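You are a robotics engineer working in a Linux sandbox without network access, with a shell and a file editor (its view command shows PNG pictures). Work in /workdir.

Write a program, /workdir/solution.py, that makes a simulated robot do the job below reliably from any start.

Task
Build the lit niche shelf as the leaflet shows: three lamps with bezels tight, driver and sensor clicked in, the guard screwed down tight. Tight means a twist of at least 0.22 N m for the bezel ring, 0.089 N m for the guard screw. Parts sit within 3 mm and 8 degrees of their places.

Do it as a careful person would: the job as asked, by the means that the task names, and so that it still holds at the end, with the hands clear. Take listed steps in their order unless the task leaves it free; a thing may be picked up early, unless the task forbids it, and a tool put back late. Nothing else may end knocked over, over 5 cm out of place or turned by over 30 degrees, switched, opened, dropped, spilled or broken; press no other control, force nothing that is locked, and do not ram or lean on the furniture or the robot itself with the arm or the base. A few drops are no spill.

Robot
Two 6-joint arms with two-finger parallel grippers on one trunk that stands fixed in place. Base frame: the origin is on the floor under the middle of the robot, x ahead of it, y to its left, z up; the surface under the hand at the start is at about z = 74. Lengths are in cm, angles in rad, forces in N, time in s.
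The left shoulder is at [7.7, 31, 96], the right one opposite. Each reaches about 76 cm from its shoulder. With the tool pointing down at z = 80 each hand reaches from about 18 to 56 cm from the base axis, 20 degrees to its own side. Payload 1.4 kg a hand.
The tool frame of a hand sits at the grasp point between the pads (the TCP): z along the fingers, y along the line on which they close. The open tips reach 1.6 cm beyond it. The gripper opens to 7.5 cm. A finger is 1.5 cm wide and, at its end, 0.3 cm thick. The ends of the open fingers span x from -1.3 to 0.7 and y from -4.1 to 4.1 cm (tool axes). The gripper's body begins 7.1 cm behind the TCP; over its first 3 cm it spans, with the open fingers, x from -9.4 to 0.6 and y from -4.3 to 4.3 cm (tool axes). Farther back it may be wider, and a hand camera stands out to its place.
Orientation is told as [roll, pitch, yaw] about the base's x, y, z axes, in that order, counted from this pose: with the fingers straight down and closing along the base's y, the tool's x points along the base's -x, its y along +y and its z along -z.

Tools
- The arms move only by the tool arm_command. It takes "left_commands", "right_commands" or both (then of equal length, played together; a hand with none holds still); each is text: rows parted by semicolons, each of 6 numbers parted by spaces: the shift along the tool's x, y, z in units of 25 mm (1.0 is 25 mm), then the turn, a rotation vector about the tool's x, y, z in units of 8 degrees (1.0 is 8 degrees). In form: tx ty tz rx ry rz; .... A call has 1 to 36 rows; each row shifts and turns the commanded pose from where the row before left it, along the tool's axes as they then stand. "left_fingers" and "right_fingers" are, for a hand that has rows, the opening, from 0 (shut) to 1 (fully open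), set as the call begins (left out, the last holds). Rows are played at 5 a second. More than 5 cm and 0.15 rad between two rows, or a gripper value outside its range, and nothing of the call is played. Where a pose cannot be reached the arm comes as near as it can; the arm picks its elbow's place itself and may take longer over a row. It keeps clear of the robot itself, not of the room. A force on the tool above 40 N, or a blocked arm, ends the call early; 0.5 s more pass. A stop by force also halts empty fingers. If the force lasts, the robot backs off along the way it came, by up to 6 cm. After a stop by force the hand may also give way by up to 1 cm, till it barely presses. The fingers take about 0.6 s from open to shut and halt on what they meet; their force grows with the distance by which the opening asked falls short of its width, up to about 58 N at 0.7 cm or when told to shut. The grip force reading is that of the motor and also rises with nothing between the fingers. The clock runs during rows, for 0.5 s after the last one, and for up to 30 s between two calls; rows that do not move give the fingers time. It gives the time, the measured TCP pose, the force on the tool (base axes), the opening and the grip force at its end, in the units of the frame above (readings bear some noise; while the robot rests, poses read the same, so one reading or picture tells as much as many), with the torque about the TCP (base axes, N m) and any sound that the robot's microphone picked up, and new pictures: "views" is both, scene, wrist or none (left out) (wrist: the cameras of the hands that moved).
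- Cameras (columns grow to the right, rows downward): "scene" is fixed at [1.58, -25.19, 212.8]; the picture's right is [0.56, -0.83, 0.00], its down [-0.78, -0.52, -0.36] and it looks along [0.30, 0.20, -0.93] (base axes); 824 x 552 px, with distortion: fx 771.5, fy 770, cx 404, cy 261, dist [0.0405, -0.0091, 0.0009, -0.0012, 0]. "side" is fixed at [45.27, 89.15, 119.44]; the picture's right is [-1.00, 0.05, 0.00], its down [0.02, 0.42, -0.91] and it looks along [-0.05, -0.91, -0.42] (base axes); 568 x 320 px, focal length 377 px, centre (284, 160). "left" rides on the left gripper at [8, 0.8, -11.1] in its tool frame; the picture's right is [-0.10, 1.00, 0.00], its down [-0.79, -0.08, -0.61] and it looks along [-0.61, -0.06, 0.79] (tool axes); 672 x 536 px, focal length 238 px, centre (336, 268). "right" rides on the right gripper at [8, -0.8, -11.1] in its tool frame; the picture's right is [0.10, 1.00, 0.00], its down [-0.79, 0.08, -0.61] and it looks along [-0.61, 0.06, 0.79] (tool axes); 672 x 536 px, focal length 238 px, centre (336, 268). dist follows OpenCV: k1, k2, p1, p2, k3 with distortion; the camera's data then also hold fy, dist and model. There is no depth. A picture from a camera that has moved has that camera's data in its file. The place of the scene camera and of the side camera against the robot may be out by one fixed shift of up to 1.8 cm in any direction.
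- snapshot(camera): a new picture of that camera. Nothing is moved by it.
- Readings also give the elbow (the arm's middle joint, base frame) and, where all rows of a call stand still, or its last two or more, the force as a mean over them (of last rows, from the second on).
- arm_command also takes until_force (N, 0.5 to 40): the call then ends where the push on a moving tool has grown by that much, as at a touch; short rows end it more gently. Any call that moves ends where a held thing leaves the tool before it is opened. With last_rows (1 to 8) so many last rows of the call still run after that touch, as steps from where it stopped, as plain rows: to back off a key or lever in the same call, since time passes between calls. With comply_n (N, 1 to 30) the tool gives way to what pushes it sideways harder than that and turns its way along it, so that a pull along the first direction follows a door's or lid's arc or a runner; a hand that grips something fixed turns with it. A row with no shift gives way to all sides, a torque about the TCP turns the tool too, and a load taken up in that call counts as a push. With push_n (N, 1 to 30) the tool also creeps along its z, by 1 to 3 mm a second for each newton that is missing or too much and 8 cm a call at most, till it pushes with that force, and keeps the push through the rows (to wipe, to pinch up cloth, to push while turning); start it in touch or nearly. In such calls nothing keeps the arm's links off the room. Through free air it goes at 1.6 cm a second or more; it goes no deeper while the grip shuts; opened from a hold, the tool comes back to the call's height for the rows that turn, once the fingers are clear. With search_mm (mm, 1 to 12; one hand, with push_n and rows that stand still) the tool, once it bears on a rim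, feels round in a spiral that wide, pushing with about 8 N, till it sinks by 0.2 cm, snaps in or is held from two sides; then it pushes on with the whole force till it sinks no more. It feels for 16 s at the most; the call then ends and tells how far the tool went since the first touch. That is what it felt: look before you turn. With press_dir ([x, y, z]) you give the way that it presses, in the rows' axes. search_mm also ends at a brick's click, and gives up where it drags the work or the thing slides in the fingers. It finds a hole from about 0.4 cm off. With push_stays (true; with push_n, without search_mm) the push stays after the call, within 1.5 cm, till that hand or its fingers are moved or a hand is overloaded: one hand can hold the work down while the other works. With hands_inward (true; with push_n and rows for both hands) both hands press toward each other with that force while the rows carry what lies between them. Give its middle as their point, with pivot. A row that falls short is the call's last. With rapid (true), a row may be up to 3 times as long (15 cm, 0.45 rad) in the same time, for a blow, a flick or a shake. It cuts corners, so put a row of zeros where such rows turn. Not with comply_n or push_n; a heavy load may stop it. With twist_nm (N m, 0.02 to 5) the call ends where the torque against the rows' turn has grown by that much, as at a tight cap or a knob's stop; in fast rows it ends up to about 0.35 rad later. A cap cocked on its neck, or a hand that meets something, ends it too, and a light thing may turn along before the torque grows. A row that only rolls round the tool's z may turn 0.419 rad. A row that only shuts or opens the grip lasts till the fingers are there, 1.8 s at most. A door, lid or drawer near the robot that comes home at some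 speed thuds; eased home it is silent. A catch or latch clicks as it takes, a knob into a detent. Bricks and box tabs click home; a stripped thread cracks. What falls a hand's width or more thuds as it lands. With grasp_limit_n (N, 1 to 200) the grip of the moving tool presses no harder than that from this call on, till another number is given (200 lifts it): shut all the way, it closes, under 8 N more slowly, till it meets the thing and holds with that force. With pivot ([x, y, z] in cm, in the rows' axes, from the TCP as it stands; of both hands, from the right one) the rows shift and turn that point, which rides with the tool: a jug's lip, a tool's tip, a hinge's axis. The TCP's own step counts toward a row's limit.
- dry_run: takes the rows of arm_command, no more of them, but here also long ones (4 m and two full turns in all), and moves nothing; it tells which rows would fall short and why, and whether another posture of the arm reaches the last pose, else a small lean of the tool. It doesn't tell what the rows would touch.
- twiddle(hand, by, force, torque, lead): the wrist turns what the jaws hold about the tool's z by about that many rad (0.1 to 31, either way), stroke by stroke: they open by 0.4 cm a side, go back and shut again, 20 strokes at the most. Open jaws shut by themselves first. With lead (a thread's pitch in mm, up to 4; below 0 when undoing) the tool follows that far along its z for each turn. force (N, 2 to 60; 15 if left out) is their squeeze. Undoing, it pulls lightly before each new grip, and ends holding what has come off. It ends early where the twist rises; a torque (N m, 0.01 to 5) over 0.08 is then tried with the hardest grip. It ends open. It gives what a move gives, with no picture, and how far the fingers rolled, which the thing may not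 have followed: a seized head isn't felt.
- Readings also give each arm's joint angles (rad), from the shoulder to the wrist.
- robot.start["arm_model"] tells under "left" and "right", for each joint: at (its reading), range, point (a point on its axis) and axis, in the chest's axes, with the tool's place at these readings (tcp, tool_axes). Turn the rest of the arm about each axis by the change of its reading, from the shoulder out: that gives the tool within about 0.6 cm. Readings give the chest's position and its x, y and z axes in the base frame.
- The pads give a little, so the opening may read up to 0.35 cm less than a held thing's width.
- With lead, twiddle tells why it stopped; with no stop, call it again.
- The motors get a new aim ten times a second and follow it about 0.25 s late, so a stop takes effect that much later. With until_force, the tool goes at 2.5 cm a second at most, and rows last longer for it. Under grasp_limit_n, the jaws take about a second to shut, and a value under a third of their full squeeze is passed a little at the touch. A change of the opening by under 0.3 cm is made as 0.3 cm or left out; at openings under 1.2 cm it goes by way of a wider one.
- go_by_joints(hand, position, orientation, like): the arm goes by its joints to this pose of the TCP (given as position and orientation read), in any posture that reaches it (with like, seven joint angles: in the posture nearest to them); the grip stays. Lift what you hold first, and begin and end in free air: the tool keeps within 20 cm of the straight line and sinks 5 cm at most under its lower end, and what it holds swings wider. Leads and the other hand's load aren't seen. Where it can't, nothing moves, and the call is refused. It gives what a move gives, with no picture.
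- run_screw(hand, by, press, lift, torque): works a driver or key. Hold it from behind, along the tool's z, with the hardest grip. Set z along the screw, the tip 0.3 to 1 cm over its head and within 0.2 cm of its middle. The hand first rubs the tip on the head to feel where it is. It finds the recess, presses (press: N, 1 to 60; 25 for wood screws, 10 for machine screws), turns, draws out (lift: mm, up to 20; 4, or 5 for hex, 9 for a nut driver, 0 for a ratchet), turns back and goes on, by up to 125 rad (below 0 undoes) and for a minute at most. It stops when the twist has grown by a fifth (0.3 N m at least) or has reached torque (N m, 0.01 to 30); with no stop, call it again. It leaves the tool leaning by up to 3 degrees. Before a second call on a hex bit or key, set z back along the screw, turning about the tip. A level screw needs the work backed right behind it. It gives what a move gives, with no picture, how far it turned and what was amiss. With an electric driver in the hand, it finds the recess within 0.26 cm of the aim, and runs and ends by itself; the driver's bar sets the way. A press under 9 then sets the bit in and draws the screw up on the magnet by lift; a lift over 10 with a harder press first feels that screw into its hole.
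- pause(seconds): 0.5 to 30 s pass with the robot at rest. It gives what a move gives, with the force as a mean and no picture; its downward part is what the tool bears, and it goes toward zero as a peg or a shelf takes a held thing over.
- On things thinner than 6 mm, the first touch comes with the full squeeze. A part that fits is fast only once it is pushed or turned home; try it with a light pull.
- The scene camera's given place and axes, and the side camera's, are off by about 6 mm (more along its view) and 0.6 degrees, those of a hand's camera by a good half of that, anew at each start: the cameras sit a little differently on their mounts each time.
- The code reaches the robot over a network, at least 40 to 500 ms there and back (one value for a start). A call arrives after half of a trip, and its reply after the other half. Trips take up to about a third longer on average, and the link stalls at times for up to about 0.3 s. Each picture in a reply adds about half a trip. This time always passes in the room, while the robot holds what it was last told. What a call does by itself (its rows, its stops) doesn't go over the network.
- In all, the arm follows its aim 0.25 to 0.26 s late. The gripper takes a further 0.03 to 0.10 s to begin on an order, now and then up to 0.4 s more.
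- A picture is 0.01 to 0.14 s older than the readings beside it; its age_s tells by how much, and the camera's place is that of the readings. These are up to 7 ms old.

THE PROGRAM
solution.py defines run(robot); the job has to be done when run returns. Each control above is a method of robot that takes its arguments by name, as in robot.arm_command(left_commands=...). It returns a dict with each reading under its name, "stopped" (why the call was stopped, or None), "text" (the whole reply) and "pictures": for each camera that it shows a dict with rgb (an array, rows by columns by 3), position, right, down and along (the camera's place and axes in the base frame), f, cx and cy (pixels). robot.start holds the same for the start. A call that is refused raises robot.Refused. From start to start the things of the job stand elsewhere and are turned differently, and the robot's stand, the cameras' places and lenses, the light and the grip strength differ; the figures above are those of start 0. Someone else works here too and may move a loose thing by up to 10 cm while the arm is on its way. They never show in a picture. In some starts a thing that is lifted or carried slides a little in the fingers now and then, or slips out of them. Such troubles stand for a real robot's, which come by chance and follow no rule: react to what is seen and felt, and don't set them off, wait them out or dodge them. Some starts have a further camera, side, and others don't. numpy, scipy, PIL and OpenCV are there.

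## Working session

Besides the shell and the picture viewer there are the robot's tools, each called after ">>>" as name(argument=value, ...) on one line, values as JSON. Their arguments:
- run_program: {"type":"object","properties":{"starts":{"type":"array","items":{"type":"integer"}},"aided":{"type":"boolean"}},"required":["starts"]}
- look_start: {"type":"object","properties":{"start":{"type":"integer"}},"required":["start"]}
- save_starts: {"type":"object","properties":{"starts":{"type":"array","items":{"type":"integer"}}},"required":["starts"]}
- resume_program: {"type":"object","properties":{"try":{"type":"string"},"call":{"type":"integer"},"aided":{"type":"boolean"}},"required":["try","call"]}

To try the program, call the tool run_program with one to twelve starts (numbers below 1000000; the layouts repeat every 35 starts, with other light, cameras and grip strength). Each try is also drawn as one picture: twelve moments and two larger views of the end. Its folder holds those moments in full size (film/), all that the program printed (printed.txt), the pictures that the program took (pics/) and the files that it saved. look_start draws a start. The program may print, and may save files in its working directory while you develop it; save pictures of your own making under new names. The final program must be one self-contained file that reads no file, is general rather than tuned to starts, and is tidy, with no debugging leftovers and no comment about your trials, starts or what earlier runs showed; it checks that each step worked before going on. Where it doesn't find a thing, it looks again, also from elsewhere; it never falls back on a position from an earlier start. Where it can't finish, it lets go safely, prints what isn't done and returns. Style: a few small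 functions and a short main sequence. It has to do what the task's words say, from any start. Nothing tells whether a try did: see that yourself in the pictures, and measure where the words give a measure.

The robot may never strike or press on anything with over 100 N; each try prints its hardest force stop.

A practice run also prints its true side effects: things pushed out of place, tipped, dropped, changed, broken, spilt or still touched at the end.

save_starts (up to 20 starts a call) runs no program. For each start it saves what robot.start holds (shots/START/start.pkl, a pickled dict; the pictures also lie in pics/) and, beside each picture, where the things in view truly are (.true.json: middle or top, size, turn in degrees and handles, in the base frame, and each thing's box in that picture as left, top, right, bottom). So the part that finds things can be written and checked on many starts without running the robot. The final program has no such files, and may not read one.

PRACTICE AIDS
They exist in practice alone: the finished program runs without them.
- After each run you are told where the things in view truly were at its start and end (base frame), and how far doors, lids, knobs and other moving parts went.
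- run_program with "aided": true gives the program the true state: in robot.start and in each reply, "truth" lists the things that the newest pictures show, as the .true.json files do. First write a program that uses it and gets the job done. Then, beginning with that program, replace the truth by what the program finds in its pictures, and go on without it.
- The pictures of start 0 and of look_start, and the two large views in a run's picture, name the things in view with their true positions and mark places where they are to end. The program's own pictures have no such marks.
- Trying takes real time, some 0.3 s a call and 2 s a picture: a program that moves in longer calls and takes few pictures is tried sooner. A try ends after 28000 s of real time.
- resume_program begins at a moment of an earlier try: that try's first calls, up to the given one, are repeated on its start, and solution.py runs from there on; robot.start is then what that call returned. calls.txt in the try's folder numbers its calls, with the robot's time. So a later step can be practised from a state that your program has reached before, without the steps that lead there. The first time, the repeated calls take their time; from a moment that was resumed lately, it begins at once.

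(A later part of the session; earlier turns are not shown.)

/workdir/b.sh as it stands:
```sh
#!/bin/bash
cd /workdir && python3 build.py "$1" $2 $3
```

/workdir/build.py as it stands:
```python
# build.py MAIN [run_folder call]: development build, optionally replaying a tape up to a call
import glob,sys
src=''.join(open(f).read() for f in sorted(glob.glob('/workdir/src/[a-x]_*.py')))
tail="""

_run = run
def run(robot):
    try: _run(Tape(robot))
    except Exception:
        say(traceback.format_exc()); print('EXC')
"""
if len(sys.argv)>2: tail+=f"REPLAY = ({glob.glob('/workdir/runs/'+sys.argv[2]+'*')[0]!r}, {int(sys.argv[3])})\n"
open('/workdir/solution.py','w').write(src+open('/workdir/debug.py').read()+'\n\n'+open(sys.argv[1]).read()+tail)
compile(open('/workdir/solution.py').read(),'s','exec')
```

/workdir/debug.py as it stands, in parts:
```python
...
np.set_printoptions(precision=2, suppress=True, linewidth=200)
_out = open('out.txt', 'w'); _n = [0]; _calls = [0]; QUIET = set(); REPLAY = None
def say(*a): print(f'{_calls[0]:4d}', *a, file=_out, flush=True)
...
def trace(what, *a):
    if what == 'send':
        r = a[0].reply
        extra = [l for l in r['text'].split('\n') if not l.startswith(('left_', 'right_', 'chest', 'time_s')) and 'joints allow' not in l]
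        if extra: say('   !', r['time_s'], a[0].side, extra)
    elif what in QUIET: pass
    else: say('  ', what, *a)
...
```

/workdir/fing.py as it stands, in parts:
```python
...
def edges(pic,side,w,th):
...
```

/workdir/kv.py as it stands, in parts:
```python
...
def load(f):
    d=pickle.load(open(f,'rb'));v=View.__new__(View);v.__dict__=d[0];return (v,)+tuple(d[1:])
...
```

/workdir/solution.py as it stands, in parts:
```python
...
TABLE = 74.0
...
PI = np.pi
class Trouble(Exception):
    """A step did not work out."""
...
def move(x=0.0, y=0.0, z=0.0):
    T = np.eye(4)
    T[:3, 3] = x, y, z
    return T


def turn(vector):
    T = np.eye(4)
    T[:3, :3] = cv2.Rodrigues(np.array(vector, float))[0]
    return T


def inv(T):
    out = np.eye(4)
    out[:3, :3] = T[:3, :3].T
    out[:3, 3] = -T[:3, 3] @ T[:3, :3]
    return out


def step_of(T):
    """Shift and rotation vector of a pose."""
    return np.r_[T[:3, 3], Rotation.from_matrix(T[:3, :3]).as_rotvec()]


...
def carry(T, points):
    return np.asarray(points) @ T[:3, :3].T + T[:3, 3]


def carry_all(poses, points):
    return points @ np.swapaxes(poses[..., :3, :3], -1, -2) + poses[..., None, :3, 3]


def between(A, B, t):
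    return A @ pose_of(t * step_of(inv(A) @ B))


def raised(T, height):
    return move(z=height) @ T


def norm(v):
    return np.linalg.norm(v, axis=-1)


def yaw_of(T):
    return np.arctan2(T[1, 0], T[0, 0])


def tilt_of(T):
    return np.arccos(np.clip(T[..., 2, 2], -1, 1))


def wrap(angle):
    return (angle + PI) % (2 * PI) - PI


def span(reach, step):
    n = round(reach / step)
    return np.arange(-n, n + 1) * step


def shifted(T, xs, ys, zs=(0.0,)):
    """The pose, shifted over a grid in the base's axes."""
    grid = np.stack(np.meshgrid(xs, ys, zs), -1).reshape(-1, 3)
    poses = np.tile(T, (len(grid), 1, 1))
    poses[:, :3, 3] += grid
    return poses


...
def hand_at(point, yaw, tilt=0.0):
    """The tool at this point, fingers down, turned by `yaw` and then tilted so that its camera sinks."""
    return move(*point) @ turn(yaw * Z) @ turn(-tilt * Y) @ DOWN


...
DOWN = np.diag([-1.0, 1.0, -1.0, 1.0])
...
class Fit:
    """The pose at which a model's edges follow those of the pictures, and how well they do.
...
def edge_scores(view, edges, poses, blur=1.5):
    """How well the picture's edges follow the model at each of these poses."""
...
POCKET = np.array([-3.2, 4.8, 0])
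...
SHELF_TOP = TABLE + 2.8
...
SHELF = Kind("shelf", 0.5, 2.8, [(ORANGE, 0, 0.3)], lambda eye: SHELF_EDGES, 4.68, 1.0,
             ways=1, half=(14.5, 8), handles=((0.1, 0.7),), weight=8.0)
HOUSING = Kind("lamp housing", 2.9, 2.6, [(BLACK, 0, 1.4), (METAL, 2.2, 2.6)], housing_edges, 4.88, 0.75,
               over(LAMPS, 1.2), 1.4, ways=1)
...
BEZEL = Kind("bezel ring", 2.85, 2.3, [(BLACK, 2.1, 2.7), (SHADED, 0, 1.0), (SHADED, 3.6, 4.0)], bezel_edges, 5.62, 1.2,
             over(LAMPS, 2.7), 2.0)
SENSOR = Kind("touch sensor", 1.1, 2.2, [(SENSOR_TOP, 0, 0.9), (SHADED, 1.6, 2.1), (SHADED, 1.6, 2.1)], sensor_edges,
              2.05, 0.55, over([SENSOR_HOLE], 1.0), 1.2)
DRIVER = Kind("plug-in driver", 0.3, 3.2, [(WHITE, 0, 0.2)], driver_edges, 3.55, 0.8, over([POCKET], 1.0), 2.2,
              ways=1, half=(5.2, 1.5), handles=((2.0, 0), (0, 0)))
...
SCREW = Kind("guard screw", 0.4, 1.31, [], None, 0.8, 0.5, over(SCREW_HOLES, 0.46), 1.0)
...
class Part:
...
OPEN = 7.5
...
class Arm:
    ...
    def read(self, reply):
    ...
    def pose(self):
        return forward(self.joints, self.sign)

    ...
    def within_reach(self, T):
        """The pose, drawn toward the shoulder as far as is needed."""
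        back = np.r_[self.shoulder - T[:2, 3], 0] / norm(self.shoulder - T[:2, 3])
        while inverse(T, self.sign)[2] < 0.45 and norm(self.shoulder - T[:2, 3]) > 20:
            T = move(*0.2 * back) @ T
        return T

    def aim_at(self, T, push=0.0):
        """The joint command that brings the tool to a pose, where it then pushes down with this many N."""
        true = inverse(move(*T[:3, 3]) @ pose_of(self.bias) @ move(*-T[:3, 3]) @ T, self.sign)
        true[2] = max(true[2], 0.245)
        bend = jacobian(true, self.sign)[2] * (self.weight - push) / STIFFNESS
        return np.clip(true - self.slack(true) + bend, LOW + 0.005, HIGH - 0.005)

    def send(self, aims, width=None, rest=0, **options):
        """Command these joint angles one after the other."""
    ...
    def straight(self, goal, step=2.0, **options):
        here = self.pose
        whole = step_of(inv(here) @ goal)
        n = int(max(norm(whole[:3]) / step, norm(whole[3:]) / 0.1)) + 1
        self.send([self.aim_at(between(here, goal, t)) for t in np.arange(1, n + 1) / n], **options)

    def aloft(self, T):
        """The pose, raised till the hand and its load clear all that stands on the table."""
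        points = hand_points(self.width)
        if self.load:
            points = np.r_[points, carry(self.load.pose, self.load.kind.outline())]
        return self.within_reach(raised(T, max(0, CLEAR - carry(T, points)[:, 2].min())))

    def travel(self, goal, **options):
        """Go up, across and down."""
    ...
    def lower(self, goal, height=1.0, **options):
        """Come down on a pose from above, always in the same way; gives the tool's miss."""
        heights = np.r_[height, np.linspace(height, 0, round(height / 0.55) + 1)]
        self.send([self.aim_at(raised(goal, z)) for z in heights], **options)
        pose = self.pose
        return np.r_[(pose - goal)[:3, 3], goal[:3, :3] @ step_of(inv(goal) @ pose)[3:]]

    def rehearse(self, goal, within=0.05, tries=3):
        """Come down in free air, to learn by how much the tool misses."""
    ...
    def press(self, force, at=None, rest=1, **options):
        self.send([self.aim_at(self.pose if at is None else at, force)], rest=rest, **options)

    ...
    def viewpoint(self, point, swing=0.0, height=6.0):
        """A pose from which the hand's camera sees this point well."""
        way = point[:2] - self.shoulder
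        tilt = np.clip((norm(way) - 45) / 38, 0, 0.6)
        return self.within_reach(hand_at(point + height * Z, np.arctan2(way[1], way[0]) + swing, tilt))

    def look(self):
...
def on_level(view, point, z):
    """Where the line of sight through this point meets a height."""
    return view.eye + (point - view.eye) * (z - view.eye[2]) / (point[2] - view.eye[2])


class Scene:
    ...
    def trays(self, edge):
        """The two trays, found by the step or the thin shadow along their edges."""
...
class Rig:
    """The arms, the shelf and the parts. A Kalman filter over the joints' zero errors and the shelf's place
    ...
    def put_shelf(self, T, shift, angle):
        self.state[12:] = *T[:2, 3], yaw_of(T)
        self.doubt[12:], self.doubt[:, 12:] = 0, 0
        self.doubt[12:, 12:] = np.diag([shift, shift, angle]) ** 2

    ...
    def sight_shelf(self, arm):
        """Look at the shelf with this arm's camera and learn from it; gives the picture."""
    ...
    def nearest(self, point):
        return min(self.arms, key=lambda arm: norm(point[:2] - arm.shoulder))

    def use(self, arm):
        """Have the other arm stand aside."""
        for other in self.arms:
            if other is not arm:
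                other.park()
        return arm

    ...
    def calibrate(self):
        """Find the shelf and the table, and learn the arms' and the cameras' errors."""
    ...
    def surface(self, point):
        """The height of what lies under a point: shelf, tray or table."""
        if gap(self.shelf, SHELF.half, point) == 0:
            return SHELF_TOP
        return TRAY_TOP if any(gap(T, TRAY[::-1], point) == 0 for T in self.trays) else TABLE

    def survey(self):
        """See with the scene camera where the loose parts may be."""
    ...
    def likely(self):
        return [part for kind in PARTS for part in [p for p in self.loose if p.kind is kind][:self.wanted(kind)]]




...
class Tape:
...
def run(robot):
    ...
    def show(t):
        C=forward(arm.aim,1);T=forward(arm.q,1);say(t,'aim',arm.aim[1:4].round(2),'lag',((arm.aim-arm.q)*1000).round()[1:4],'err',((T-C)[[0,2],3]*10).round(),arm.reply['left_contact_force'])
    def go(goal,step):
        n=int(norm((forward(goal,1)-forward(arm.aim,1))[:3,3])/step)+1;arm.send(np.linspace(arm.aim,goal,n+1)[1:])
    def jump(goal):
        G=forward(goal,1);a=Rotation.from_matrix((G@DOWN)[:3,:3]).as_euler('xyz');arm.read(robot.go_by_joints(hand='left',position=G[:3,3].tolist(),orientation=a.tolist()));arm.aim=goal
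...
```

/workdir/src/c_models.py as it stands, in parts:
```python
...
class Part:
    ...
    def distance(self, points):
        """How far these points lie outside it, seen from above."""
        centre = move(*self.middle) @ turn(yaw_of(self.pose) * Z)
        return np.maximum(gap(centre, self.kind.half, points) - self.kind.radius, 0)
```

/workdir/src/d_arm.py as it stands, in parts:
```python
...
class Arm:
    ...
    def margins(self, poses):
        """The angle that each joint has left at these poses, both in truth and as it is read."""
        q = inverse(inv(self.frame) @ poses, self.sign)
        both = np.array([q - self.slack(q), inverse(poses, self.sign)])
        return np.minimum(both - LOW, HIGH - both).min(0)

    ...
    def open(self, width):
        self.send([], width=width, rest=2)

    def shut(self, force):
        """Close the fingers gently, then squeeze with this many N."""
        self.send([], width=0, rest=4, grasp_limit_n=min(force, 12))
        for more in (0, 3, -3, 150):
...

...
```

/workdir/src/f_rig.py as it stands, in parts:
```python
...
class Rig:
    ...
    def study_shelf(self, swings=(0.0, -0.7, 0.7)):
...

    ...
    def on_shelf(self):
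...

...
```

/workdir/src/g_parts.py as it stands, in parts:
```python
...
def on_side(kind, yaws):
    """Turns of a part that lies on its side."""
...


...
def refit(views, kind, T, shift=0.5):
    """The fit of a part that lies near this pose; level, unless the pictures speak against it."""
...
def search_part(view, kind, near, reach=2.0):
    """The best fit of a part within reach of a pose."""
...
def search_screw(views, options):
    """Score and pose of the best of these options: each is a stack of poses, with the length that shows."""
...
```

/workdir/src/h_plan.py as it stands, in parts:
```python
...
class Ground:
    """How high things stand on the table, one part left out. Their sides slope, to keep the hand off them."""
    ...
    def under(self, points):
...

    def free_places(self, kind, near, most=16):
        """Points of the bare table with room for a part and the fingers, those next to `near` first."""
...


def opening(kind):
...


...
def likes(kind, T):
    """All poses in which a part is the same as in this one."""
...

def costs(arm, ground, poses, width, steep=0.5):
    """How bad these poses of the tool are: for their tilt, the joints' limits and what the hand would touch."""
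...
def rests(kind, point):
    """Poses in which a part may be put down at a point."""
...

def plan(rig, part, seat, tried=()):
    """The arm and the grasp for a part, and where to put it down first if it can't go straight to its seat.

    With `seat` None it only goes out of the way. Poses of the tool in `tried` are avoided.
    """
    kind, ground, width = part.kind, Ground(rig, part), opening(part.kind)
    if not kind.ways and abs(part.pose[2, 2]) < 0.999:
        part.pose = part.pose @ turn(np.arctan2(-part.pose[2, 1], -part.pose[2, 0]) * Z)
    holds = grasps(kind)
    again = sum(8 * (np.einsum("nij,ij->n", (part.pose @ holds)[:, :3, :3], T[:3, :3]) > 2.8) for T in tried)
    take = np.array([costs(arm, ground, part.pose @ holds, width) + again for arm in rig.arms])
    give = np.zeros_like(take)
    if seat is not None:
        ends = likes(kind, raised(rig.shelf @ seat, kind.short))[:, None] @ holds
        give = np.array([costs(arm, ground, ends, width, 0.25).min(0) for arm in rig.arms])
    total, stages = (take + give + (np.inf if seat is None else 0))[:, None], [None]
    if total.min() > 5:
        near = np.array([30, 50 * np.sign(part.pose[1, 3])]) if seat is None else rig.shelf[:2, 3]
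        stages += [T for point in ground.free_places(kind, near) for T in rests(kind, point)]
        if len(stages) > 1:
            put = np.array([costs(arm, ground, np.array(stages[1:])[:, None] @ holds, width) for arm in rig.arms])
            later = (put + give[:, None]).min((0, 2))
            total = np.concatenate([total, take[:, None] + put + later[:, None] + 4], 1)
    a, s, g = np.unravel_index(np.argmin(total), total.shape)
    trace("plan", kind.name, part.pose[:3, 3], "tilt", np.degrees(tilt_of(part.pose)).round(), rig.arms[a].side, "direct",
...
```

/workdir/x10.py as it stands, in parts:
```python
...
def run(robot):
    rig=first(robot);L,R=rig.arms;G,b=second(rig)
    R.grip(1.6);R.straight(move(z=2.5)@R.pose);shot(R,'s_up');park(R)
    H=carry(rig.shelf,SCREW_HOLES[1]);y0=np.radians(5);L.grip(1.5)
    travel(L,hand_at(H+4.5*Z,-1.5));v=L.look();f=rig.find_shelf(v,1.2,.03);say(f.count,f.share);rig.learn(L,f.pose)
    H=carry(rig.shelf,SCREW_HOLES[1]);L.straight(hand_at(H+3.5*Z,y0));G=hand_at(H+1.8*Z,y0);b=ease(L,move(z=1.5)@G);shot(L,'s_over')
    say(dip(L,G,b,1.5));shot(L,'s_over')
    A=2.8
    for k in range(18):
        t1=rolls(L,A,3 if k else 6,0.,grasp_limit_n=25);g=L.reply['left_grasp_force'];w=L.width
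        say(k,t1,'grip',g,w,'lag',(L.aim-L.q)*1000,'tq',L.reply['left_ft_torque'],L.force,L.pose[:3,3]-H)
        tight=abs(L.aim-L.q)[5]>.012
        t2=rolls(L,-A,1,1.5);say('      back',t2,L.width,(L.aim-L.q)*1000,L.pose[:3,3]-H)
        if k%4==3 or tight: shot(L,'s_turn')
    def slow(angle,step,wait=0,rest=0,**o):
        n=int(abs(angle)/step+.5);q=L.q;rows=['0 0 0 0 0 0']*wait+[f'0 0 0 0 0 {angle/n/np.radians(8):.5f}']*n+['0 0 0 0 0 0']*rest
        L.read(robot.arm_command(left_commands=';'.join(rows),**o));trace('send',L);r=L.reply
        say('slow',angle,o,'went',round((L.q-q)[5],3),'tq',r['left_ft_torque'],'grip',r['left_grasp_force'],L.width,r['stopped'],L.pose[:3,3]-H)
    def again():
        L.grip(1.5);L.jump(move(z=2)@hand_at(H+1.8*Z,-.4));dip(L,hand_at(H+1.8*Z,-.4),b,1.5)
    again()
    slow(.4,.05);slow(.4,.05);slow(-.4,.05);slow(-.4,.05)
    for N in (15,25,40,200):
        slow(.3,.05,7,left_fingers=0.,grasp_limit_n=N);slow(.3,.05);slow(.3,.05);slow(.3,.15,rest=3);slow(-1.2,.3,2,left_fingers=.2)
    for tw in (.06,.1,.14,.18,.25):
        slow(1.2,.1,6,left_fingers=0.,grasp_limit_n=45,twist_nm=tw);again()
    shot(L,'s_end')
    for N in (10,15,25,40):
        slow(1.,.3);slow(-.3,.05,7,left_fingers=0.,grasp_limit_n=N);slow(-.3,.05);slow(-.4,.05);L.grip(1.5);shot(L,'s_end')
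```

View /workdir/v/a.png

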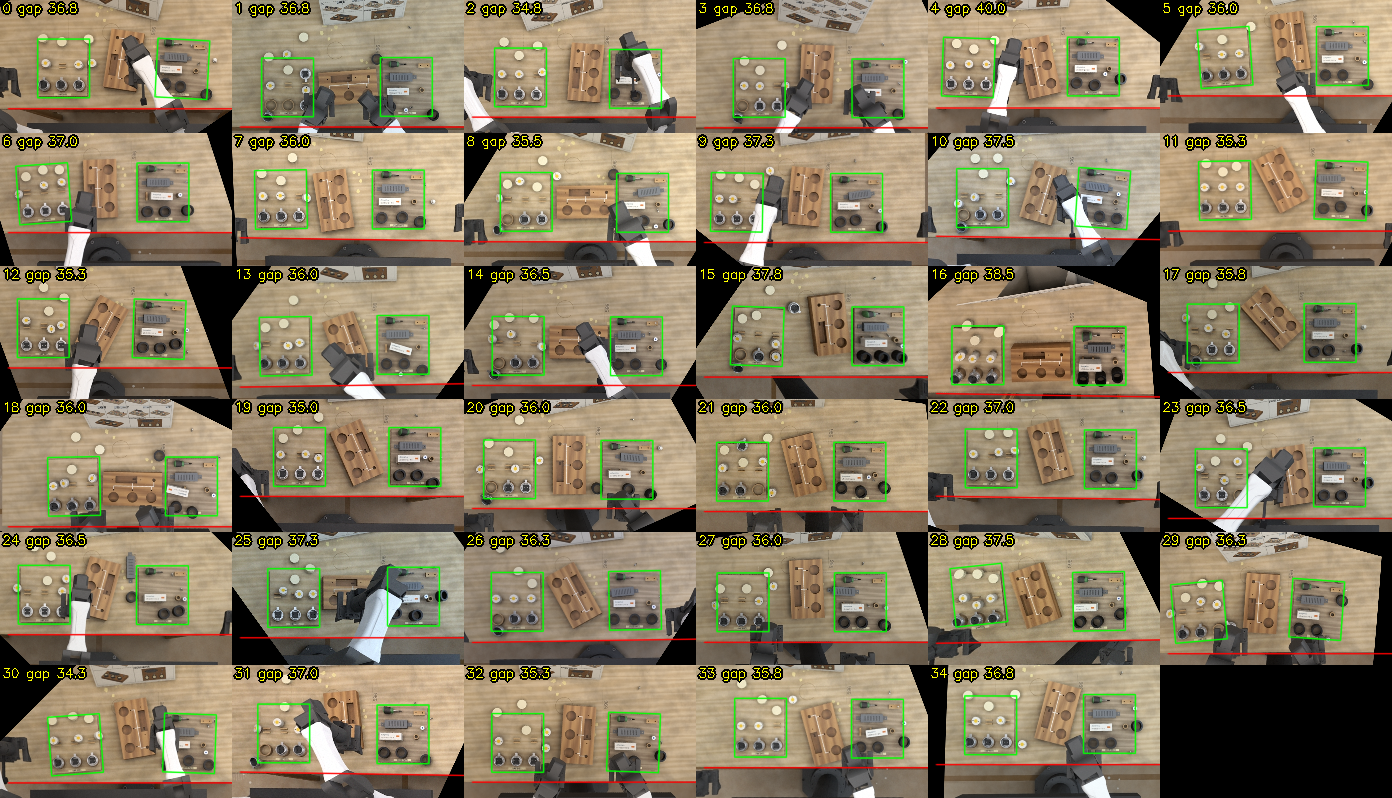

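```bash
cd /workdir
python3 - <<'EOF'
s=open('src/g_parts.py').read()
s=s.rstrip('\n')+'''


def spot_screw(view, foot):
    """Score and pose of a screw that lies or stands near this point of a surface."""
    grid = span(2.4, 0.1)
    options = [(shifted(move(*foot + SCREW.lying[0] * Z) @ R, grid, grid), 1.35) for R in on_side(SCREW, np.arange(24) * PI / 12)]
    standing = search_screw([view], [(shifted(move(*foot + SCREW.height * Z), grid, grid), 0.85)])
    return max(search_screw([view], options), (standing[0] - 0.06, standing[1]), key=lambda each: each[0])


def track_screw(views, T, reach):
    length, deep = (0.85 if T[2, 2] > 0.7 else 1.35), len(views) > 1
    for shift, step, turns in ((reach, 0.1, [0]), (0.2, 0.04, span(0.24, 0.08))):
        spun = [move(*T[:3, 3]) @ turn(a * Z) @ move(*-T[:3, 3]) @ T for a in turns]
        grid = span(shift, step), span(shift, step), span(0.6 * shift * deep, 1.5 * step)
        score, T = search_screw(views, [(shifted(each, *grid), length) for each in spun])
    return score, T


def track(views, part, reach=1.4):
    """The pose of a part that should lie near where it was; the last picture is the newest."""
    kind, view = part.kind, views[-1]
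    if kind is SCREW:
        score, T = track_screw(views, part.pose, reach)
        good = score > 0.3
    else:
        poses = shifted(part.pose, span(reach, 0.12), span(reach, 0.12))
        scores = edge_scores(view, kind.edges(carry(inv(part.pose), view.eye)), poses)
        fit = refit(views, kind, poses[np.argmax(scores)])
        score, T, good = fit.share, fit.pose, fit.share > 0.55
    trace("track", kind.name, round(score, 2), (T - part.pose)[:3, 3], "tilt", np.degrees(tilt_of(T)).round())
    if not good:
        raise Trouble(f"the {kind.name} is not where it was")
    return T


def track_load(view, hand, load):
    """How a part sits in the fingers, between which it may have slid or tipped."""
    kind, pads = load.kind, move(z=1.3)
    if kind is SCREW:
        return load.pose
    poses = np.array([hand @ move(x, 0, z) @ pads @ turn(a * Y) @ inv(pads) @ load.pose
                      for x in span(0.9, 0.15) for z in span(0.6, 0.2) for a in span(0.36, 0.09)])
    scores = edge_scores(view, kind.edges(carry(inv(hand @ load.pose), view.eye)), poses)
    spread = [0.3, 0.06, 0.15, 0.012, 0.1, 0.02]
    fits = [Fit([view], kind.edges, T, spread, (3, 2, 2), axes=hand) for T in (hand @ load.pose, poses[np.argmax(scores)])]
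    fit = fits[int(fits[1].score > 1.15 * fits[0].score)]
    trace("load", fit is fits[1], round(fit.share, 2), fit.count, step_of(inv(pads) @ inv(hand) @ fit.pose @ inv(load.pose) @ pads) * [10, 10, 10, 57, 57, 57])
    if fit.share < 0.5:
        raise Trouble(f"the {kind.name} has moved in the fingers")
    return inv(hand) @ fit.pose
'''
open('src/g_parts.py','w').write(s)

s=open('src/h_plan.py').read()
s=s.replace('''def plan(rig, part, seat, tried=()):
    """The arm and the grasp for a part, and where to put it down first if it can't go straight to its seat.

    With `seat` None it only goes out of the way.''','''def plan(rig, part, seat, tried=()):
    """The arm and the grasp for a part, and where to put it down first if it can't go straight to its seat.

    `seat` is in the base frame; with None the part only goes out of the way.''')
s=s.replace('raised(rig.shelf @ seat, kind.short)','raised(seat, kind.short)')
s=s.replace('    if total.min() > 5:','    if total.min() > 5 and kind is not SHELF:')
open('src/h_plan.py','w').write(s.rstrip('\n')+'\n')
for f in ('e_scene','f_rig','d_arm','c_models','b_vision','a_geom'):
    t=open(f'src/{f}.py').read();open(f'src/{f}.py','w').write(t.rstrip('\n')+'\n' if f=='a_geom' else '\n\n'+t.strip('\n')+'\n')
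EOF
cat > src/i_skills.py <<'EOF'


# ---------------------------------------------------------------- finding, taking and putting down

def examine(rig, guess):
    """Have a close look at a place where a part may be; gives the part, or None."""
    kind, arm = guess.kind, rig.use(rig.nearest(guess.middle))
    arm.travel(arm.viewpoint(guess.middle), width=OPEN)
    view, foot = arm.look(), np.r_[guess.middle[:2], rig.surface(guess.middle)]
    if kind is SCREW:
        score, T = spot_screw(view, foot)
    else:
        fit = search_part(view, kind, move(*foot + kind.height * Z) if kind.lying else guess.pose)
        score, T = fit.share, fit.pose
    part = Part(kind, T)
    trace("examine", kind.name, arm.side, guess.middle, round(score, 2), part.middle - guess.middle, "tilt", np.degrees(tilt_of(T)).round())
    trace("picture", "examine", arm, view, part)
    done = any(other.kind is kind and norm(other.middle - part.middle) < 1.5 for other in rig.on_shelf())
    return part if score > (0.42 if kind is SCREW else 0.7) and not done else None


def find(rig, kind):
    """The loose parts of a kind, one after the other, each seen from close by."""
    for closely in (False, True):
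        rig.survey(closely)
        for guess in [part for part in rig.strays + rig.loose if part.kind is kind]:
            rig.strays = [part for part in rig.strays if part is not guess]
            part = examine(rig, guess)
            if part:
                yield part


def pick(rig, arm, part, grasp):
    kind = part.kind
    rig.use(arm).travel(arm.within_reach(raised(part.pose @ grasp, kind.depth + 4)), width=opening(kind))
    views = [arm.look()]
    trace("picture", "high", arm, views[-1], part)
    part.pose = track(views, part)
    arm.rehearse(raised(part.pose @ grasp, kind.depth + 0.7), within=0.1, tries=2)
    views.append(arm.look())
    trace("picture", "hover", arm, views[-1], part)
    part.pose = track(views, part, 0.8)
    rig.strays.insert(0, part)
    goal, graze = part.pose @ grasp, 0.2 * (kind is SCREW and part.pose[2, 2] < 0.7)
    miss = arm.lower(raised(goal, -graze), kind.depth + 1.2)
    trace("lowered", miss * [10, 10, 10, 57, 57, 57])
    if miss[2] > 0.4 + graze:
        raise Trouble(f"the fingers met something beside the {kind.name}")
    held = move(*carry(inv(arm.pose), goal[:3, 3]) * [1, 0, 1]) @ inv(grasp)
    arm.shut(45 if kind in (SCREW, SHELF) else 30)
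    trace("shut", arm.width, arm.squeeze)
    if abs(arm.width - kind.width) > 0.25 + 0.03 * kind.width:
        raise Trouble(f"the fingers did not get the {kind.name}")
    arm.load, arm.weight = Part(kind, held), kind.weight
    rig.strays.remove(part)


def check_hold(arm):
    kind = arm.load.kind
    if arm.width < 0.6 * kind.width:
        arm.load, arm.weight = None, 0.0
        raise Trouble(f"the {kind.name} slipped out of the fingers")


def let_go(rig, arm):
    """Open the fingers and go up; gives the part where it should now be."""
    part = Part(arm.load.kind, arm.pose @ arm.load.pose)
    arm.load, arm.weight = None, 0.0
    rig.strays.insert(0, part)
    arm.press(0)
    arm.open(opening(part.kind))
    arm.straight(arm.within_reach(raised(arm.pose, part.kind.depth + 2.5)), step=1.0)
    return part


def put(rig, arm, T):
    """Put the load down in this pose."""
    arm.straight(arm.within_reach(raised(arm.pose, 2)), step=1.0)
    arm.travel(raised(T @ inv(arm.load.pose), 3))
    check_hold(arm)
    arm.load.pose = track_load(arm.look(), arm.pose, arm.load)
    arm.lower(raised(T @ inv(arm.load.pose), -0.4), 2.0)
    let_go(rig, arm)


# ---------------------------------------------------------------- fitting

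def sight(rig, arm, seat):
    """Look at the load and the shelf; gives the pose of the tool at which the load would be in its seat."""
    view = arm.look()
    check_hold(arm)
    trace("picture", "sight", arm, view, Part(arm.load.kind, arm.pose @ arm.load.pose))
    arm.load.pose = track_load(view, arm.pose, arm.load)
    return rig.sight_shelf(arm, view) @ seat @ inv(arm.load.pose)


def off_seat(arm, goal):
    """How far the load is over its seat, and how far it is turned from it."""
    here, there = arm.pose @ arm.load.pose, goal @ arm.load.pose
    trace("off seat", (here - there)[:3, 3] * 10, step_of(inv(there) @ here)[3:] * 57)
    return (here - there)[2, 3], norm(step_of(inv(there) @ here)[3:5])


def wiggle(arm, goal, radius, twist):
    """Slide the load round in a spiral while it bears on the rim."""
    part, t = goal @ arm.load.pose, np.arange(1, 25) / 24
    path = [move(*radius * min(k + 0.3, 1) * np.array([np.cos(6 * PI * k), np.sin(6 * PI * k), 0]))
            @ part @ turn(twist * np.sin(10 * PI * k) * Z) @ inv(arm.load.pose) for k in t]
    arm.send([arm.aim_at(T) for T in path + [goal]], rest=1)


def insert(rig, arm, seat):
    """Bring the load down into a seat; gives that seat as the load is turned in it."""
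    kind, ground = arm.load.kind, Ground(rig)
    seats = likes(kind, raised(seat, kind.short))
    seat = seats[np.argmin(costs(arm, ground, rig.shelf @ seats @ inv(arm.load.pose), opening(kind), 0.25))]
    rim = kind.entry - kind.short
    arm.straight(arm.within_reach(raised(arm.pose, 2)), step=1.0)
    arm.travel(raised(rig.shelf @ seat @ inv(arm.load.pose), rim + 1.5))
    goal = sight(rig, arm, seat)
    for nudge in ((0, 0), (0, 0), (1, 0), (-1, 0), (0, 1), (0, -1)):
        arm.rehearse(raised(goal, rim + 0.35))
        goal = sight(rig, arm, seat)
        aim = move(*goal[:3, :2] @ nudge * 0.13) @ raised(goal, -0.25)
        arm.lower(aim, rim + 1.1)
        if off_seat(arm, goal)[0] > 0.15:
            wiggle(arm, aim, 0.3, 0.03 * bool(kind.ways))
        goal = sight(rig, arm, seat)
        height, lean = off_seat(arm, goal)
        if height < 0.25 and lean < 0.07:
            return raised(seat, -kind.short)
    raise Trouble(f"the {kind.name} does not go in")


def check_seat(rig, arm, kind, seat, over=0.0):
    """See that a part sits in its seat, or this far over it."""
    view = arm.look()
    want = rig.sight_shelf(arm, view) @ raised(seat, over)
    trace("picture", "check", arm, view, Part(kind, want))
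    if kind is SCREW:
        return
    T = track([view], Part(kind, want), 0.5)
    shift, turned = on_level(view, T[:3, 3], want[2, 3]) - want[:3, 3], step_of(inv(want) @ T)[3:]
    trace("check", kind.name, shift * 10, (T - want)[2, 3] * 10, turned * 57)
    if norm(shift) > 0.3 or norm(turned) > 0.12:
        raise Trouble(f"the {kind.name} does not sit right")


def click_in(rig, kind, seat, offset):
    """Press a part home with the shut fingers."""
    point = carry(rig.shelf @ raised(seat, kind.short), offset)
    arm = rig.use(rig.nearest(point))
    way = point[:2] - arm.shoulder
    hand = hand_at(1.55 * Z, np.arctan2(way[1], way[0]))
    arm.travel(raised(move(*point) @ hand, 2.5), width=0, grasp_limit_n=12)
    goal = move(*carry(rig.sight_shelf(arm, arm.look()) @ raised(seat, kind.short), offset)) @ hand
    arm.rehearse(raised(goal, 0.6))
    arm.lower(raised(goal, -0.3), 1.3)
    arm.clicked = False
    for force in (6, 12, 17, 22, 26, 30, 33, 36):
        arm.press(force, goal)
        trace("press", force, (arm.pose - goal)[:3, 3] * 10, arm.reply[arm.side + "_contact_force"], arm.clicked)
        if arm.clicked:
            break
    arm.press(0, goal)
    arm.straight(raised(goal, 3), width=OPEN)
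    if not arm.clicked:
        raise Trouble(f"the {kind.name} does not click in")
    return arm


def longest_stroke(rig, point, yaws):
    """The arm that can turn the farthest over a point without a break, and the yaws of that turn."""
    poses, runs = np.array([hand_at(point, yaw) for yaw in yaws]), []
    for arm in sorted(rig.arms, key=lambda arm: norm(point[:2] - arm.shoulder)):
        good = np.flatnonzero((arm.margins(poses) - [0, 0, 0.06, 0, 0, 0.1]).min(-1) > 0.04)
        runs += [(arm, yaws[run[:27]]) for run in np.split(good, np.flatnonzero(np.diff(good) > 1) + 1)]
    return max(runs, key=lambda run: len(run[1]))


def screw_home(rig, kind, seat, yaws, depth, grip, torque, push):
    """Turn a ring or a screw clockwise, stroke by stroke, till it resists with this torque."""
    tool, width = (1.55 - depth) * Z, min(kind.width * 1.25 + 0.5, OPEN)
    arm, yaws = longest_stroke(rig, carry(rig.shelf @ seat, tool), yaws)
    rig.use(arm).travel(hand_at(carry(rig.shelf @ seat, tool + 3 * Z), yaws[len(yaws) // 2]), width=width)
    point = carry(rig.sight_shelf(arm, arm.look()) @ seat, tool)
    stroke = [hand_at(point, yaw) for yaw in yaws]
    arm.travel(raised(stroke[0], 3))
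    arm.rehearse(raised(stroke[0], depth + kind.short + 0.4), within=0.1, tries=2)
    arm.lower(stroke[0], depth + 1.5)
    for n in range(int(60 / (yaws[0] - yaws[-1]))):
        arm.shut(grip)
        trace("stroke", n, yaws[0] - yaws[-1], arm.width, arm.squeeze, (arm.pose[:3, 3] - point) * 10, arm.reply[arm.side + "_ft_torque"])
        try:
            arm.send([arm.aim_at(T, push) for T in stroke], twist_nm=torque)
        except Stopped:
            trace("tight", yaws[0] - yaw_of(arm.pose @ DOWN), arm.reply[arm.side + "_ft_torque"])
            break
        trace("     end", arm.width, arm.squeeze, (arm.pose[:3, 3] - point) * 10, arm.reply[arm.side + "_ft_torque"])
        arm.send([arm.aim_at(T) for T in [stroke[-1]] * 2 + stroke[::-1]], width=width)
    arm.open(width)
    arm.straight(raised(arm.pose, depth + 2.5), step=1.0)
    arm.jump(raised(arm.pose, 0.5))
    return arm
EOF
cat > src/j_main.py <<'EOF'


# ---------------------------------------------------------------- the job

def recover(rig):
    """After trouble: have both hands empty and in free air."""
    for arm in rig.arms:
        if not arm.parked:
            if arm.load is None:
                arm.open(min(arm.width + 1.5, OPEN))
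            arm.straight(arm.within_reach(raised(arm.pose, 4)), step=1.0)
            arm.jump(arm.aloft(arm.pose))
            if arm.load and arm.width > 0.6 * arm.load.kind.width:
                kind, ground = arm.load.kind, Ground(rig)
                places = np.array([T for point in ground.free_places(kind, arm.pose[:3, 3]) for T in rests(kind, point)])
                put(rig, arm, places[np.argmin(costs(arm, ground, places @ inv(arm.load.pose), opening(kind)))])
            arm.load, arm.weight = None, 0.0


def shelf_goal(rig):
    """Where both arms reach all of the shelf: near the table's edge, between the trays."""
    middle = (rig.trays[0][1, 3] + rig.trays[1][1, 3]) / 2
    edge = carry(rig.edge, middle * Y)[0]
    yaw = -PI / 2 if edge < 26 and abs(wrap(yaw_of(rig.shelf) + PI / 2)) < 0.8 else PI / 2
    return move(max(min(edge + 9, 38), edge + 7.3, 32), middle, SHELF_TOP) @ turn(yaw * Z)


def make_room(rig, goal):
    """Set aside the parts that lie where the shelf is to go."""
    rig.survey()
    for guess in rig.likely():
        if Part(SHELF, goal).distance(guess.middle) < guess.kind.radius + 0.8 and Part(SHELF, rig.shelf).distance(guess.middle):
            part = examine(rig, guess)
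            if part:
                arm, grasp, stage = plan(rig, part, None)
                pick(rig, arm, part, grasp)
                put(rig, arm, stage)
                rig.survey()


def move_shelf(rig):
    goal, shelf = shelf_goal(rig), Part(SHELF, rig.shelf)
    trace("goal", goal[:3, 3], yaw_of(goal), "from", shelf.pose[:3, 3], yaw_of(shelf.pose))
    make_room(rig, goal)
    arm, grasp, _ = plan(rig, shelf, goal)
    pick(rig, arm, shelf, grasp)
    path = np.array([between(shelf.pose, goal, t) for t in np.linspace(0, 1, 25)])
    underside = shifted(move(), span(15, 1), span(8.5, 0.85))[:, :3, 3]
    lift = Ground(rig, shelf).under(carry_all(path, underside)).max() - TABLE + 1.2
    arm.send([arm.aim_at(raised(path[0], z) @ inv(arm.load.pose)) for z in np.linspace(0, lift, 6)], rest=1)
    trace("lifted", lift, arm.width, arm.reply[arm.side + "_contact_force"], (arm.pose @ arm.load.pose - path[0])[:3, 3])
    check_hold(arm)
    arm.send([arm.aim_at(raised(T, lift) @ inv(arm.load.pose)) for T in path])
    check_hold(arm)
    trace("set down", arm.lower(raised(goal, -0.5) @ inv(arm.load.pose), lift + 0.5))
    rig.put_shelf(let_go(rig, arm).pose, 1.0, 0.05)
    rig.study_shelf()


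def seat_part(rig, kind, seat, tried):
    """Find a part and bring it to its seat, if need be by way of the table."""
    while True:
        part = next(find(rig, kind), None)
        if part is None:
            raise Trouble(f"no loose {kind.name} is in sight")
        arm, grasp, stage = plan(rig, part, rig.shelf @ seat, tried)
        pick(rig, arm, part, grasp)
        if stage is None:
            break
        put(rig, arm, stage)
    seat = insert(rig, arm, seat)
    part = let_go(rig, arm)
    check_seat(rig, arm, kind, seat, kind.short)
    rig.strays.remove(part)
    rig.fitted.append(Part(kind, seat))


def fasten(rig, part):
    kind, seat = part.kind, part.pose
    if kind in (SENSOR, DRIVER):
        arm = click_in(rig, kind, seat, 3.0 * X * (kind is DRIVER))
    elif kind is BEZEL:
        arm = screw_home(rig, kind, seat, np.arange(3.4, -3.4, -0.13), 1.2, 14, 0.26, 4)
    elif kind is SCREW:
        facing = wrap(yaw_of(rig.shelf) + PI * (seat[0, 3] < POCKET[0]))
        arm = screw_home(rig, kind, seat, facing - span(1.43, 0.13), 0.4, 45, 0.1, 0)
    else:
        return
    check_seat(rig, arm, kind, seat)


def persist(rig, step, *arguments, tries=5):
    """Do a step, trying again after trouble."""
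    for left in reversed(range(tries)):
        try:
            return step(rig, *arguments)
        except Trouble as trouble:
            trace("TROUBLE", trouble)
            recover(rig)
            if not left:
                raise
EOF
python3 - <<'EOF'
s=open('/workdir/debug.py').read()
s=s.replace("""    elif what in QUIET: pass""","""    elif what == 'picture':
        name, arm, view, part = a
        d = dict(view.__dict__, image=None, rgb=cv2.imencode('.png', view.rgb, [cv2.IMWRITE_PNG_COMPRESSION, 1])[1], free=cv2.imencode('.png', view.free.astype(np.uint8))[1])
        pickle.dump(dict(view=d, hand=arm.pose, width=arm.width, side=arm.side, kind=part.kind.name, pose=part.pose, truth=arm.reply.get('truth'), shelf=RIG[0].shelf), open(f'p{_calls[0]:04d}_{name}_{part.kind.name.split()[-1]}.pkl', 'wb'))
    elif what in QUIET: pass""").replace("REPLAY = None","REPLAY = None; RIG = []")
open('/workdir/debug.py','w').write(s)
EOF
cat > y1.py <<'EOF'
def stage(rig, name, step, *a, **k):
    t = max(arm.reply['time_s'] for arm in rig.arms); say('=====', name, 'at', round(t))
    try: persist(rig, step, *a, **k); say('##', name, 'OK', round(max(arm.reply['time_s'] for arm in rig.arms) - t)); return True
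    except Trouble as e: say('##', name, 'FAILED', e); return False
def job(robot, kinds, most=3, tries=3):
    rig = Rig(robot); RIG.append(rig); rig.calibrate()
    if not stage(rig, 'shelf', move_shelf, tries=1): return
    for kind in kinds:
        for n, seat in enumerate(kind.seats[:most]):
            if stage(rig, f'{kind.name} {n}', seat_part, kind, seat, [], tries=tries) and kind.short:
                stage(rig, f'fasten {n}', fasten, rig.fitted[-1], tries=1)
    rig.use(None)
EOF
cat y1.py > y2.py; cat >> y2.py <<'EOF'
def run(robot): job(robot, [HOUSING], 1, 2)
EOF
./b.sh y2.py && python3 -m pyflakes solution.py 2>/dev/null | head
```

```text
(no output)
```

>>> run_program(starts=[0,20,16,5], aided=true)

```text
start 0: the program ran to its end; ended at 263 s after 101 calls; force stops 0; side effects: none; picture: runs/033_start0/film.png
truly, at the start (base frame, cm): niche shelf middle [49.8, -0.9, 75.4], turned -8.0 degrees; lamp housing middle [37.5, 40.0, 76.2], turned -90.0 degrees; light module middle [47.8, 38.8, 76.2], turned 115.0 degrees; diffuser middle [61.2, 41.1, 75.3], turned -63.0 degrees; lamp housing middle [37.5, 31.0, 76.2], turned -90.0 degrees; light module middle [48.3, 15.4, 75.2], turned 24.0 degrees; diffuser middle [59.3, 31.1, 75.5], turned 105.0 degrees; lamp housing middle [37.5, 22.0, 76.2], turned -90.0 degrees; light module middle [47.2, 22.0, 76.2], turned -90.0 degrees; diffuser middle [60.9, 17.5, 75.1], turned -72.0 degrees; driver guard middle [51.6, -27.6, 75.5], turned -93.0 degrees; bezel ring middle [37.7, -22.4, 76.0], turned 82.0 degrees; bezel ring middle [36.3, -30.0, 76.0], turned -93.0 degrees; bezel ring middle [32.5, -43.3, 75.7], turned -165.0 degrees; plug-in driver middle [44.6, -25.2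, 76.6], turned -93.0 degrees; touch sensor middle [50.3, -47.8, 75.1], turned 146.0 degrees
truly, at the end (base frame, cm): niche shelf middle [33.8, 0.5, 75.4], turned 92.0 degrees; lamp housing middle [37.5, 40.0, 76.2], turned -90.0 degrees; light module middle [47.8, 38.8, 76.2], turned 115.0 degrees; diffuser middle [61.2, 41.1, 75.3], turned -64.0 degrees; lamp housing middle [37.5, 31.0, 76.2], turned -90.0 degrees; light module middle [48.3, 15.4, 75.2], turned 24.0 degrees; diffuser middle [59.3, 31.1, 75.5], turned 105.0 degrees; lamp housing middle [37.6, -9.0, 76.7], turned 92.0 degrees; light module middle [47.2, 22.0, 76.2], turned -90.0 degrees; diffuser middle [60.9, 17.5, 75.1], turned -72.0 degrees; driver guard middle [51.6, -27.6, 75.5], turned -93.0 degrees; bezel ring middle [37.7, -22.4, 76.0], turned 82.0 degrees; bezel ring middle [36.3, -30.0, 76.0], turned -93.0 degrees; bezel ring middle [32.5, -43.3, 75.7], turned -165.0 degrees; plug-in driver middle [44.6, -25.2, 76.6], turned -93.0 degrees; touch sensor middle [50.3, -47.8, 75.1], turned 146.0 degrees

start 20: the program ran to its end; ended at 242 s after 98 calls; force stops 0; side effects: none; picture: runs/033_start20/film.png
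truly, at the start (base frame, cm): niche shelf middle [48.5, 9.6, 75.4], turned 0.0 degrees; lamp housing middle [30.9, 52.6, 76.0], turned -45.0 degrees; light module middle [46.1, 55.5, 75.2], turned 136.0 degrees; diffuser middle [59.7, 51.2, 75.5], turned -170.0 degrees; lamp housing middle [37.5, 41.0, 76.2], turned -90.0 degrees; light module middle [46.7, 37.6, 76.1], turned -7.0 degrees; diffuser middle [55.2, 41.0, 75.5], turned -90.0 degrees; lamp housing middle [37.5, 32.0, 76.2], turned -90.0 degrees; light module middle [50.8, 25.0, 75.2], turned 125.0 degrees; diffuser middle [71.8, 35.6, 74.6], turned -143.0 degrees; driver guard middle [52.1, -22.9, 75.5], turned 86.0 degrees; bezel ring middle [36.2, -5.0, 75.1], turned -163.0 degrees; bezel ring middle [36.0, -21.0, 76.0], turned -90.0 degrees; bezel ring middle [33.2, -32.5, 75.9], turned 15.0 degrees; plug-in driver middle [44.0, -15.8, 76.6], turned -90.0 degrees; touch sensor middle [57.1, -38.0, 75.1], turned -102.0 degrees
truly, at the end (base frame, cm): niche shelf middle [33.5, 10.0, 75.4], turned 91.0 degrees; lamp housing middle [30.9, 52.6, 76.0], turned -45.0 degrees; light module middle [46.1, 55.5, 75.2], turned 136.0 degrees; diffuser middle [59.7, 51.2, 75.5], turned -170.0 degrees; lamp housing middle [37.3, 0.5, 76.7], turned 91.0 degrees; light module middle [46.7, 37.6, 76.1], turned -7.0 degrees; diffuser middle [55.2, 41.0, 75.5], turned -90.0 degrees; lamp housing middle [37.5, 32.0, 76.2], turned -90.0 degrees; light module middle [50.8, 25.0, 75.2], turned 125.0 degrees; diffuser middle [71.8, 35.6, 74.6], turned -143.0 degrees; driver guard middle [52.1, -22.9, 75.5], turned 85.0 degrees; bezel ring middle [30.6, -50.2, 75.1], turned 167.0 degrees; bezel ring middle [36.0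, -21.0, 76.0], turned -90.0 degrees; bezel ring middle [33.2, -32.5, 75.9], turned 15.0 degrees; plug-in driver middle [44.0, -15.8, 76.6], turned -90.0 degrees; touch sensor middle [57.1, -38.0, 75.1], turned -102.0 degrees

start 16: the program ran to its end; ended at 237 s after 104 calls; force stops 0; side effects: none; picture: runs/033_start16/film.png
truly, at the start (base frame, cm): niche shelf middle [33.7, 4.5, 75.4], turned -88.0 degrees; lamp housing middle [27.3, 47.6, 76.2], turned -90.0 degrees; light module middle [38.0, 45.5, 76.1], turned 177.0 degrees; diffuser middle [52.2, 43.3, 75.1], turned -137.0 degrees; lamp housing middle [27.3, 38.7, 76.2], turned -90.0 degrees; light module middle [37.1, 38.7, 76.2], turned -90.0 degrees; diffuser middle [45.1, 38.7, 75.5], turned -90.0 degrees; lamp housing middle [27.4, 29.7, 76.2], turned -90.0 degrees; light module middle [37.1, 29.7, 76.2], turned -90.0 degrees; diffuser middle [49.3, 26.3, 75.2], turned -125.0 degrees; driver guard middle [41.2, -25.5, 75.5], turned -89.0 degrees; bezel ring middle [26.0, -17.0, 76.0], turned -90.0 degrees; bezel ring middle [26.0, -26.0, 76.0], turned -90.0 degrees; bezel ring middle [27.9, -34.4, 76.0], turned -167.0 degrees; plug-in driver middle [34.0, -20.8, 76.6], turned -90.0 degrees; touch sensor middle [41.3, -37.6, 76.0], turned -137.0 degrees
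truly, at the end (base frame, cm): niche shelf middle [32.3, 5.8, 75.4], turned -89.0 degrees; lamp housing middle [27.3, 47.6, 76.2], turned -90.0 degrees; light module middle [38.0, 45.5, 76.1], turned 177.0 degrees; diffuser middle [52.2, 43.3, 75.1], turned -137.0 degrees; lamp housing middle [27.4, 38.7, 76.2], turned -90.0 degrees; light module middle [37.1, 38.7, 76.2], turned -90.0 degrees; diffuser middle [45.1, 38.7, 75.5], turned -90.0 degrees; lamp housing middle [25.6, 59.5, 75.3], turned -111.0 degrees; light module middle [37.1, 29.7, 76.2], turned -90.0 degrees; diffuser middle [49.3, 26.3, 75.2], turned -125.0 degrees; driver guard middle [41.2, -25.5, 75.5], turned -89.0 degrees; bezel ring middle [26.0, -17.0, 76.0], turned -90.0 degrees; bezel ring middle [26.0, -26.0, 76.0], turned -90.0 degrees; bezel ring middle [27.9, -34.4, 76.0], turned -167.0 degrees; plug-in driver middle [34.0, -20.8, 76.6], turned -90.0 degrees; touch sensor middle [41.3, -37.6, 76.0], turned -137.0 degrees

start 5: the program ran to its end; ended at 438 s after 185 calls; force stops 0; side effects: none; picture: runs/033_start5/film.png
truly, at the start (base frame, cm): niche shelf middle [58.1, -3.7, 75.4], turned -171.0 degrees; lamp housing middle [40.8, 39.7, 76.2], turned -86.0 degrees; light module middle [55.2, 43.3, 76.1], turned 122.0 degrees; diffuser middle [75.5, 28.8, 74.6], turned -18.0 degrees; lamp housing middle [41.4, 30.7, 76.2], turned -86.0 degrees; light module middle [51.2, 31.4, 76.2], turned -86.0 degrees; diffuser middle [59.1, 32.0, 75.5], turned -86.0 degrees; lamp housing middle [42.1, 21.8, 76.2], turned -86.0 degrees; light module middle [51.8, 22.5, 76.2], turned -86.0 degrees; diffuser middle [66.2, 17.4, 74.6], turned -51.0 degrees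; driver guard middle [56.3, -27.7, 75.5], turned -90.0 degrees; bezel ring middle [41.1, -22.0, 76.0], turned -90.0 degrees; bezel ring middle [41.2, -31.0, 76.0], turned -90.0 degrees; bezel ring middle [36.5, -44.0, 75.7], turned 21.0 degrees; plug-in driver middle [49.1, -25.7, 76.6], turned -90.0 degrees; touch sensor middle [47.8, -42.1, 76.0], turned 51.0 degrees
truly, at the end (base frame, cm): niche shelf middle [38.0, 0.1, 75.4], turned 91.0 degrees; lamp housing middle [40.8, 39.7, 76.2], turned -86.0 degrees; light module middle [55.2, 43.4, 76.1], turned 122.0 degrees; diffuser middle [75.5, 28.8, 74.6], turned -18.0 degrees; lamp housing middle [41.5, 30.8, 76.2], turned -86.0 degrees; light module middle [51.2, 31.4, 76.2], turned -86.0 degrees; diffuser middle [59.1, 32.0, 75.5], turned -86.0 degrees; lamp housing middle [34.8, 55.3, 75.3], turned 111.0 degrees; light module middle [51.8, 22.5, 76.2], turned -86.0 degrees; diffuser middle [66.2, 17.4, 74.6], turned -51.0 degrees; driver guard middle [56.3, -27.7, 75.5], turned -90.0 degrees; bezel ring middle [41.1, -22.0, 76.0], turned -90.0 degrees; bezel ring middle [41.2, -31.0, 76.0], turned -90.0 degrees; bezel ring middle [36.5, -44.0, 75.7], turned 21.0 degrees; plug-in driver middle [49.1, -25.7, 76.6], turned -90.0 degrees; touch sensor middle [47.8, -42.1, 76.0], turned 51.0 degrees
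```

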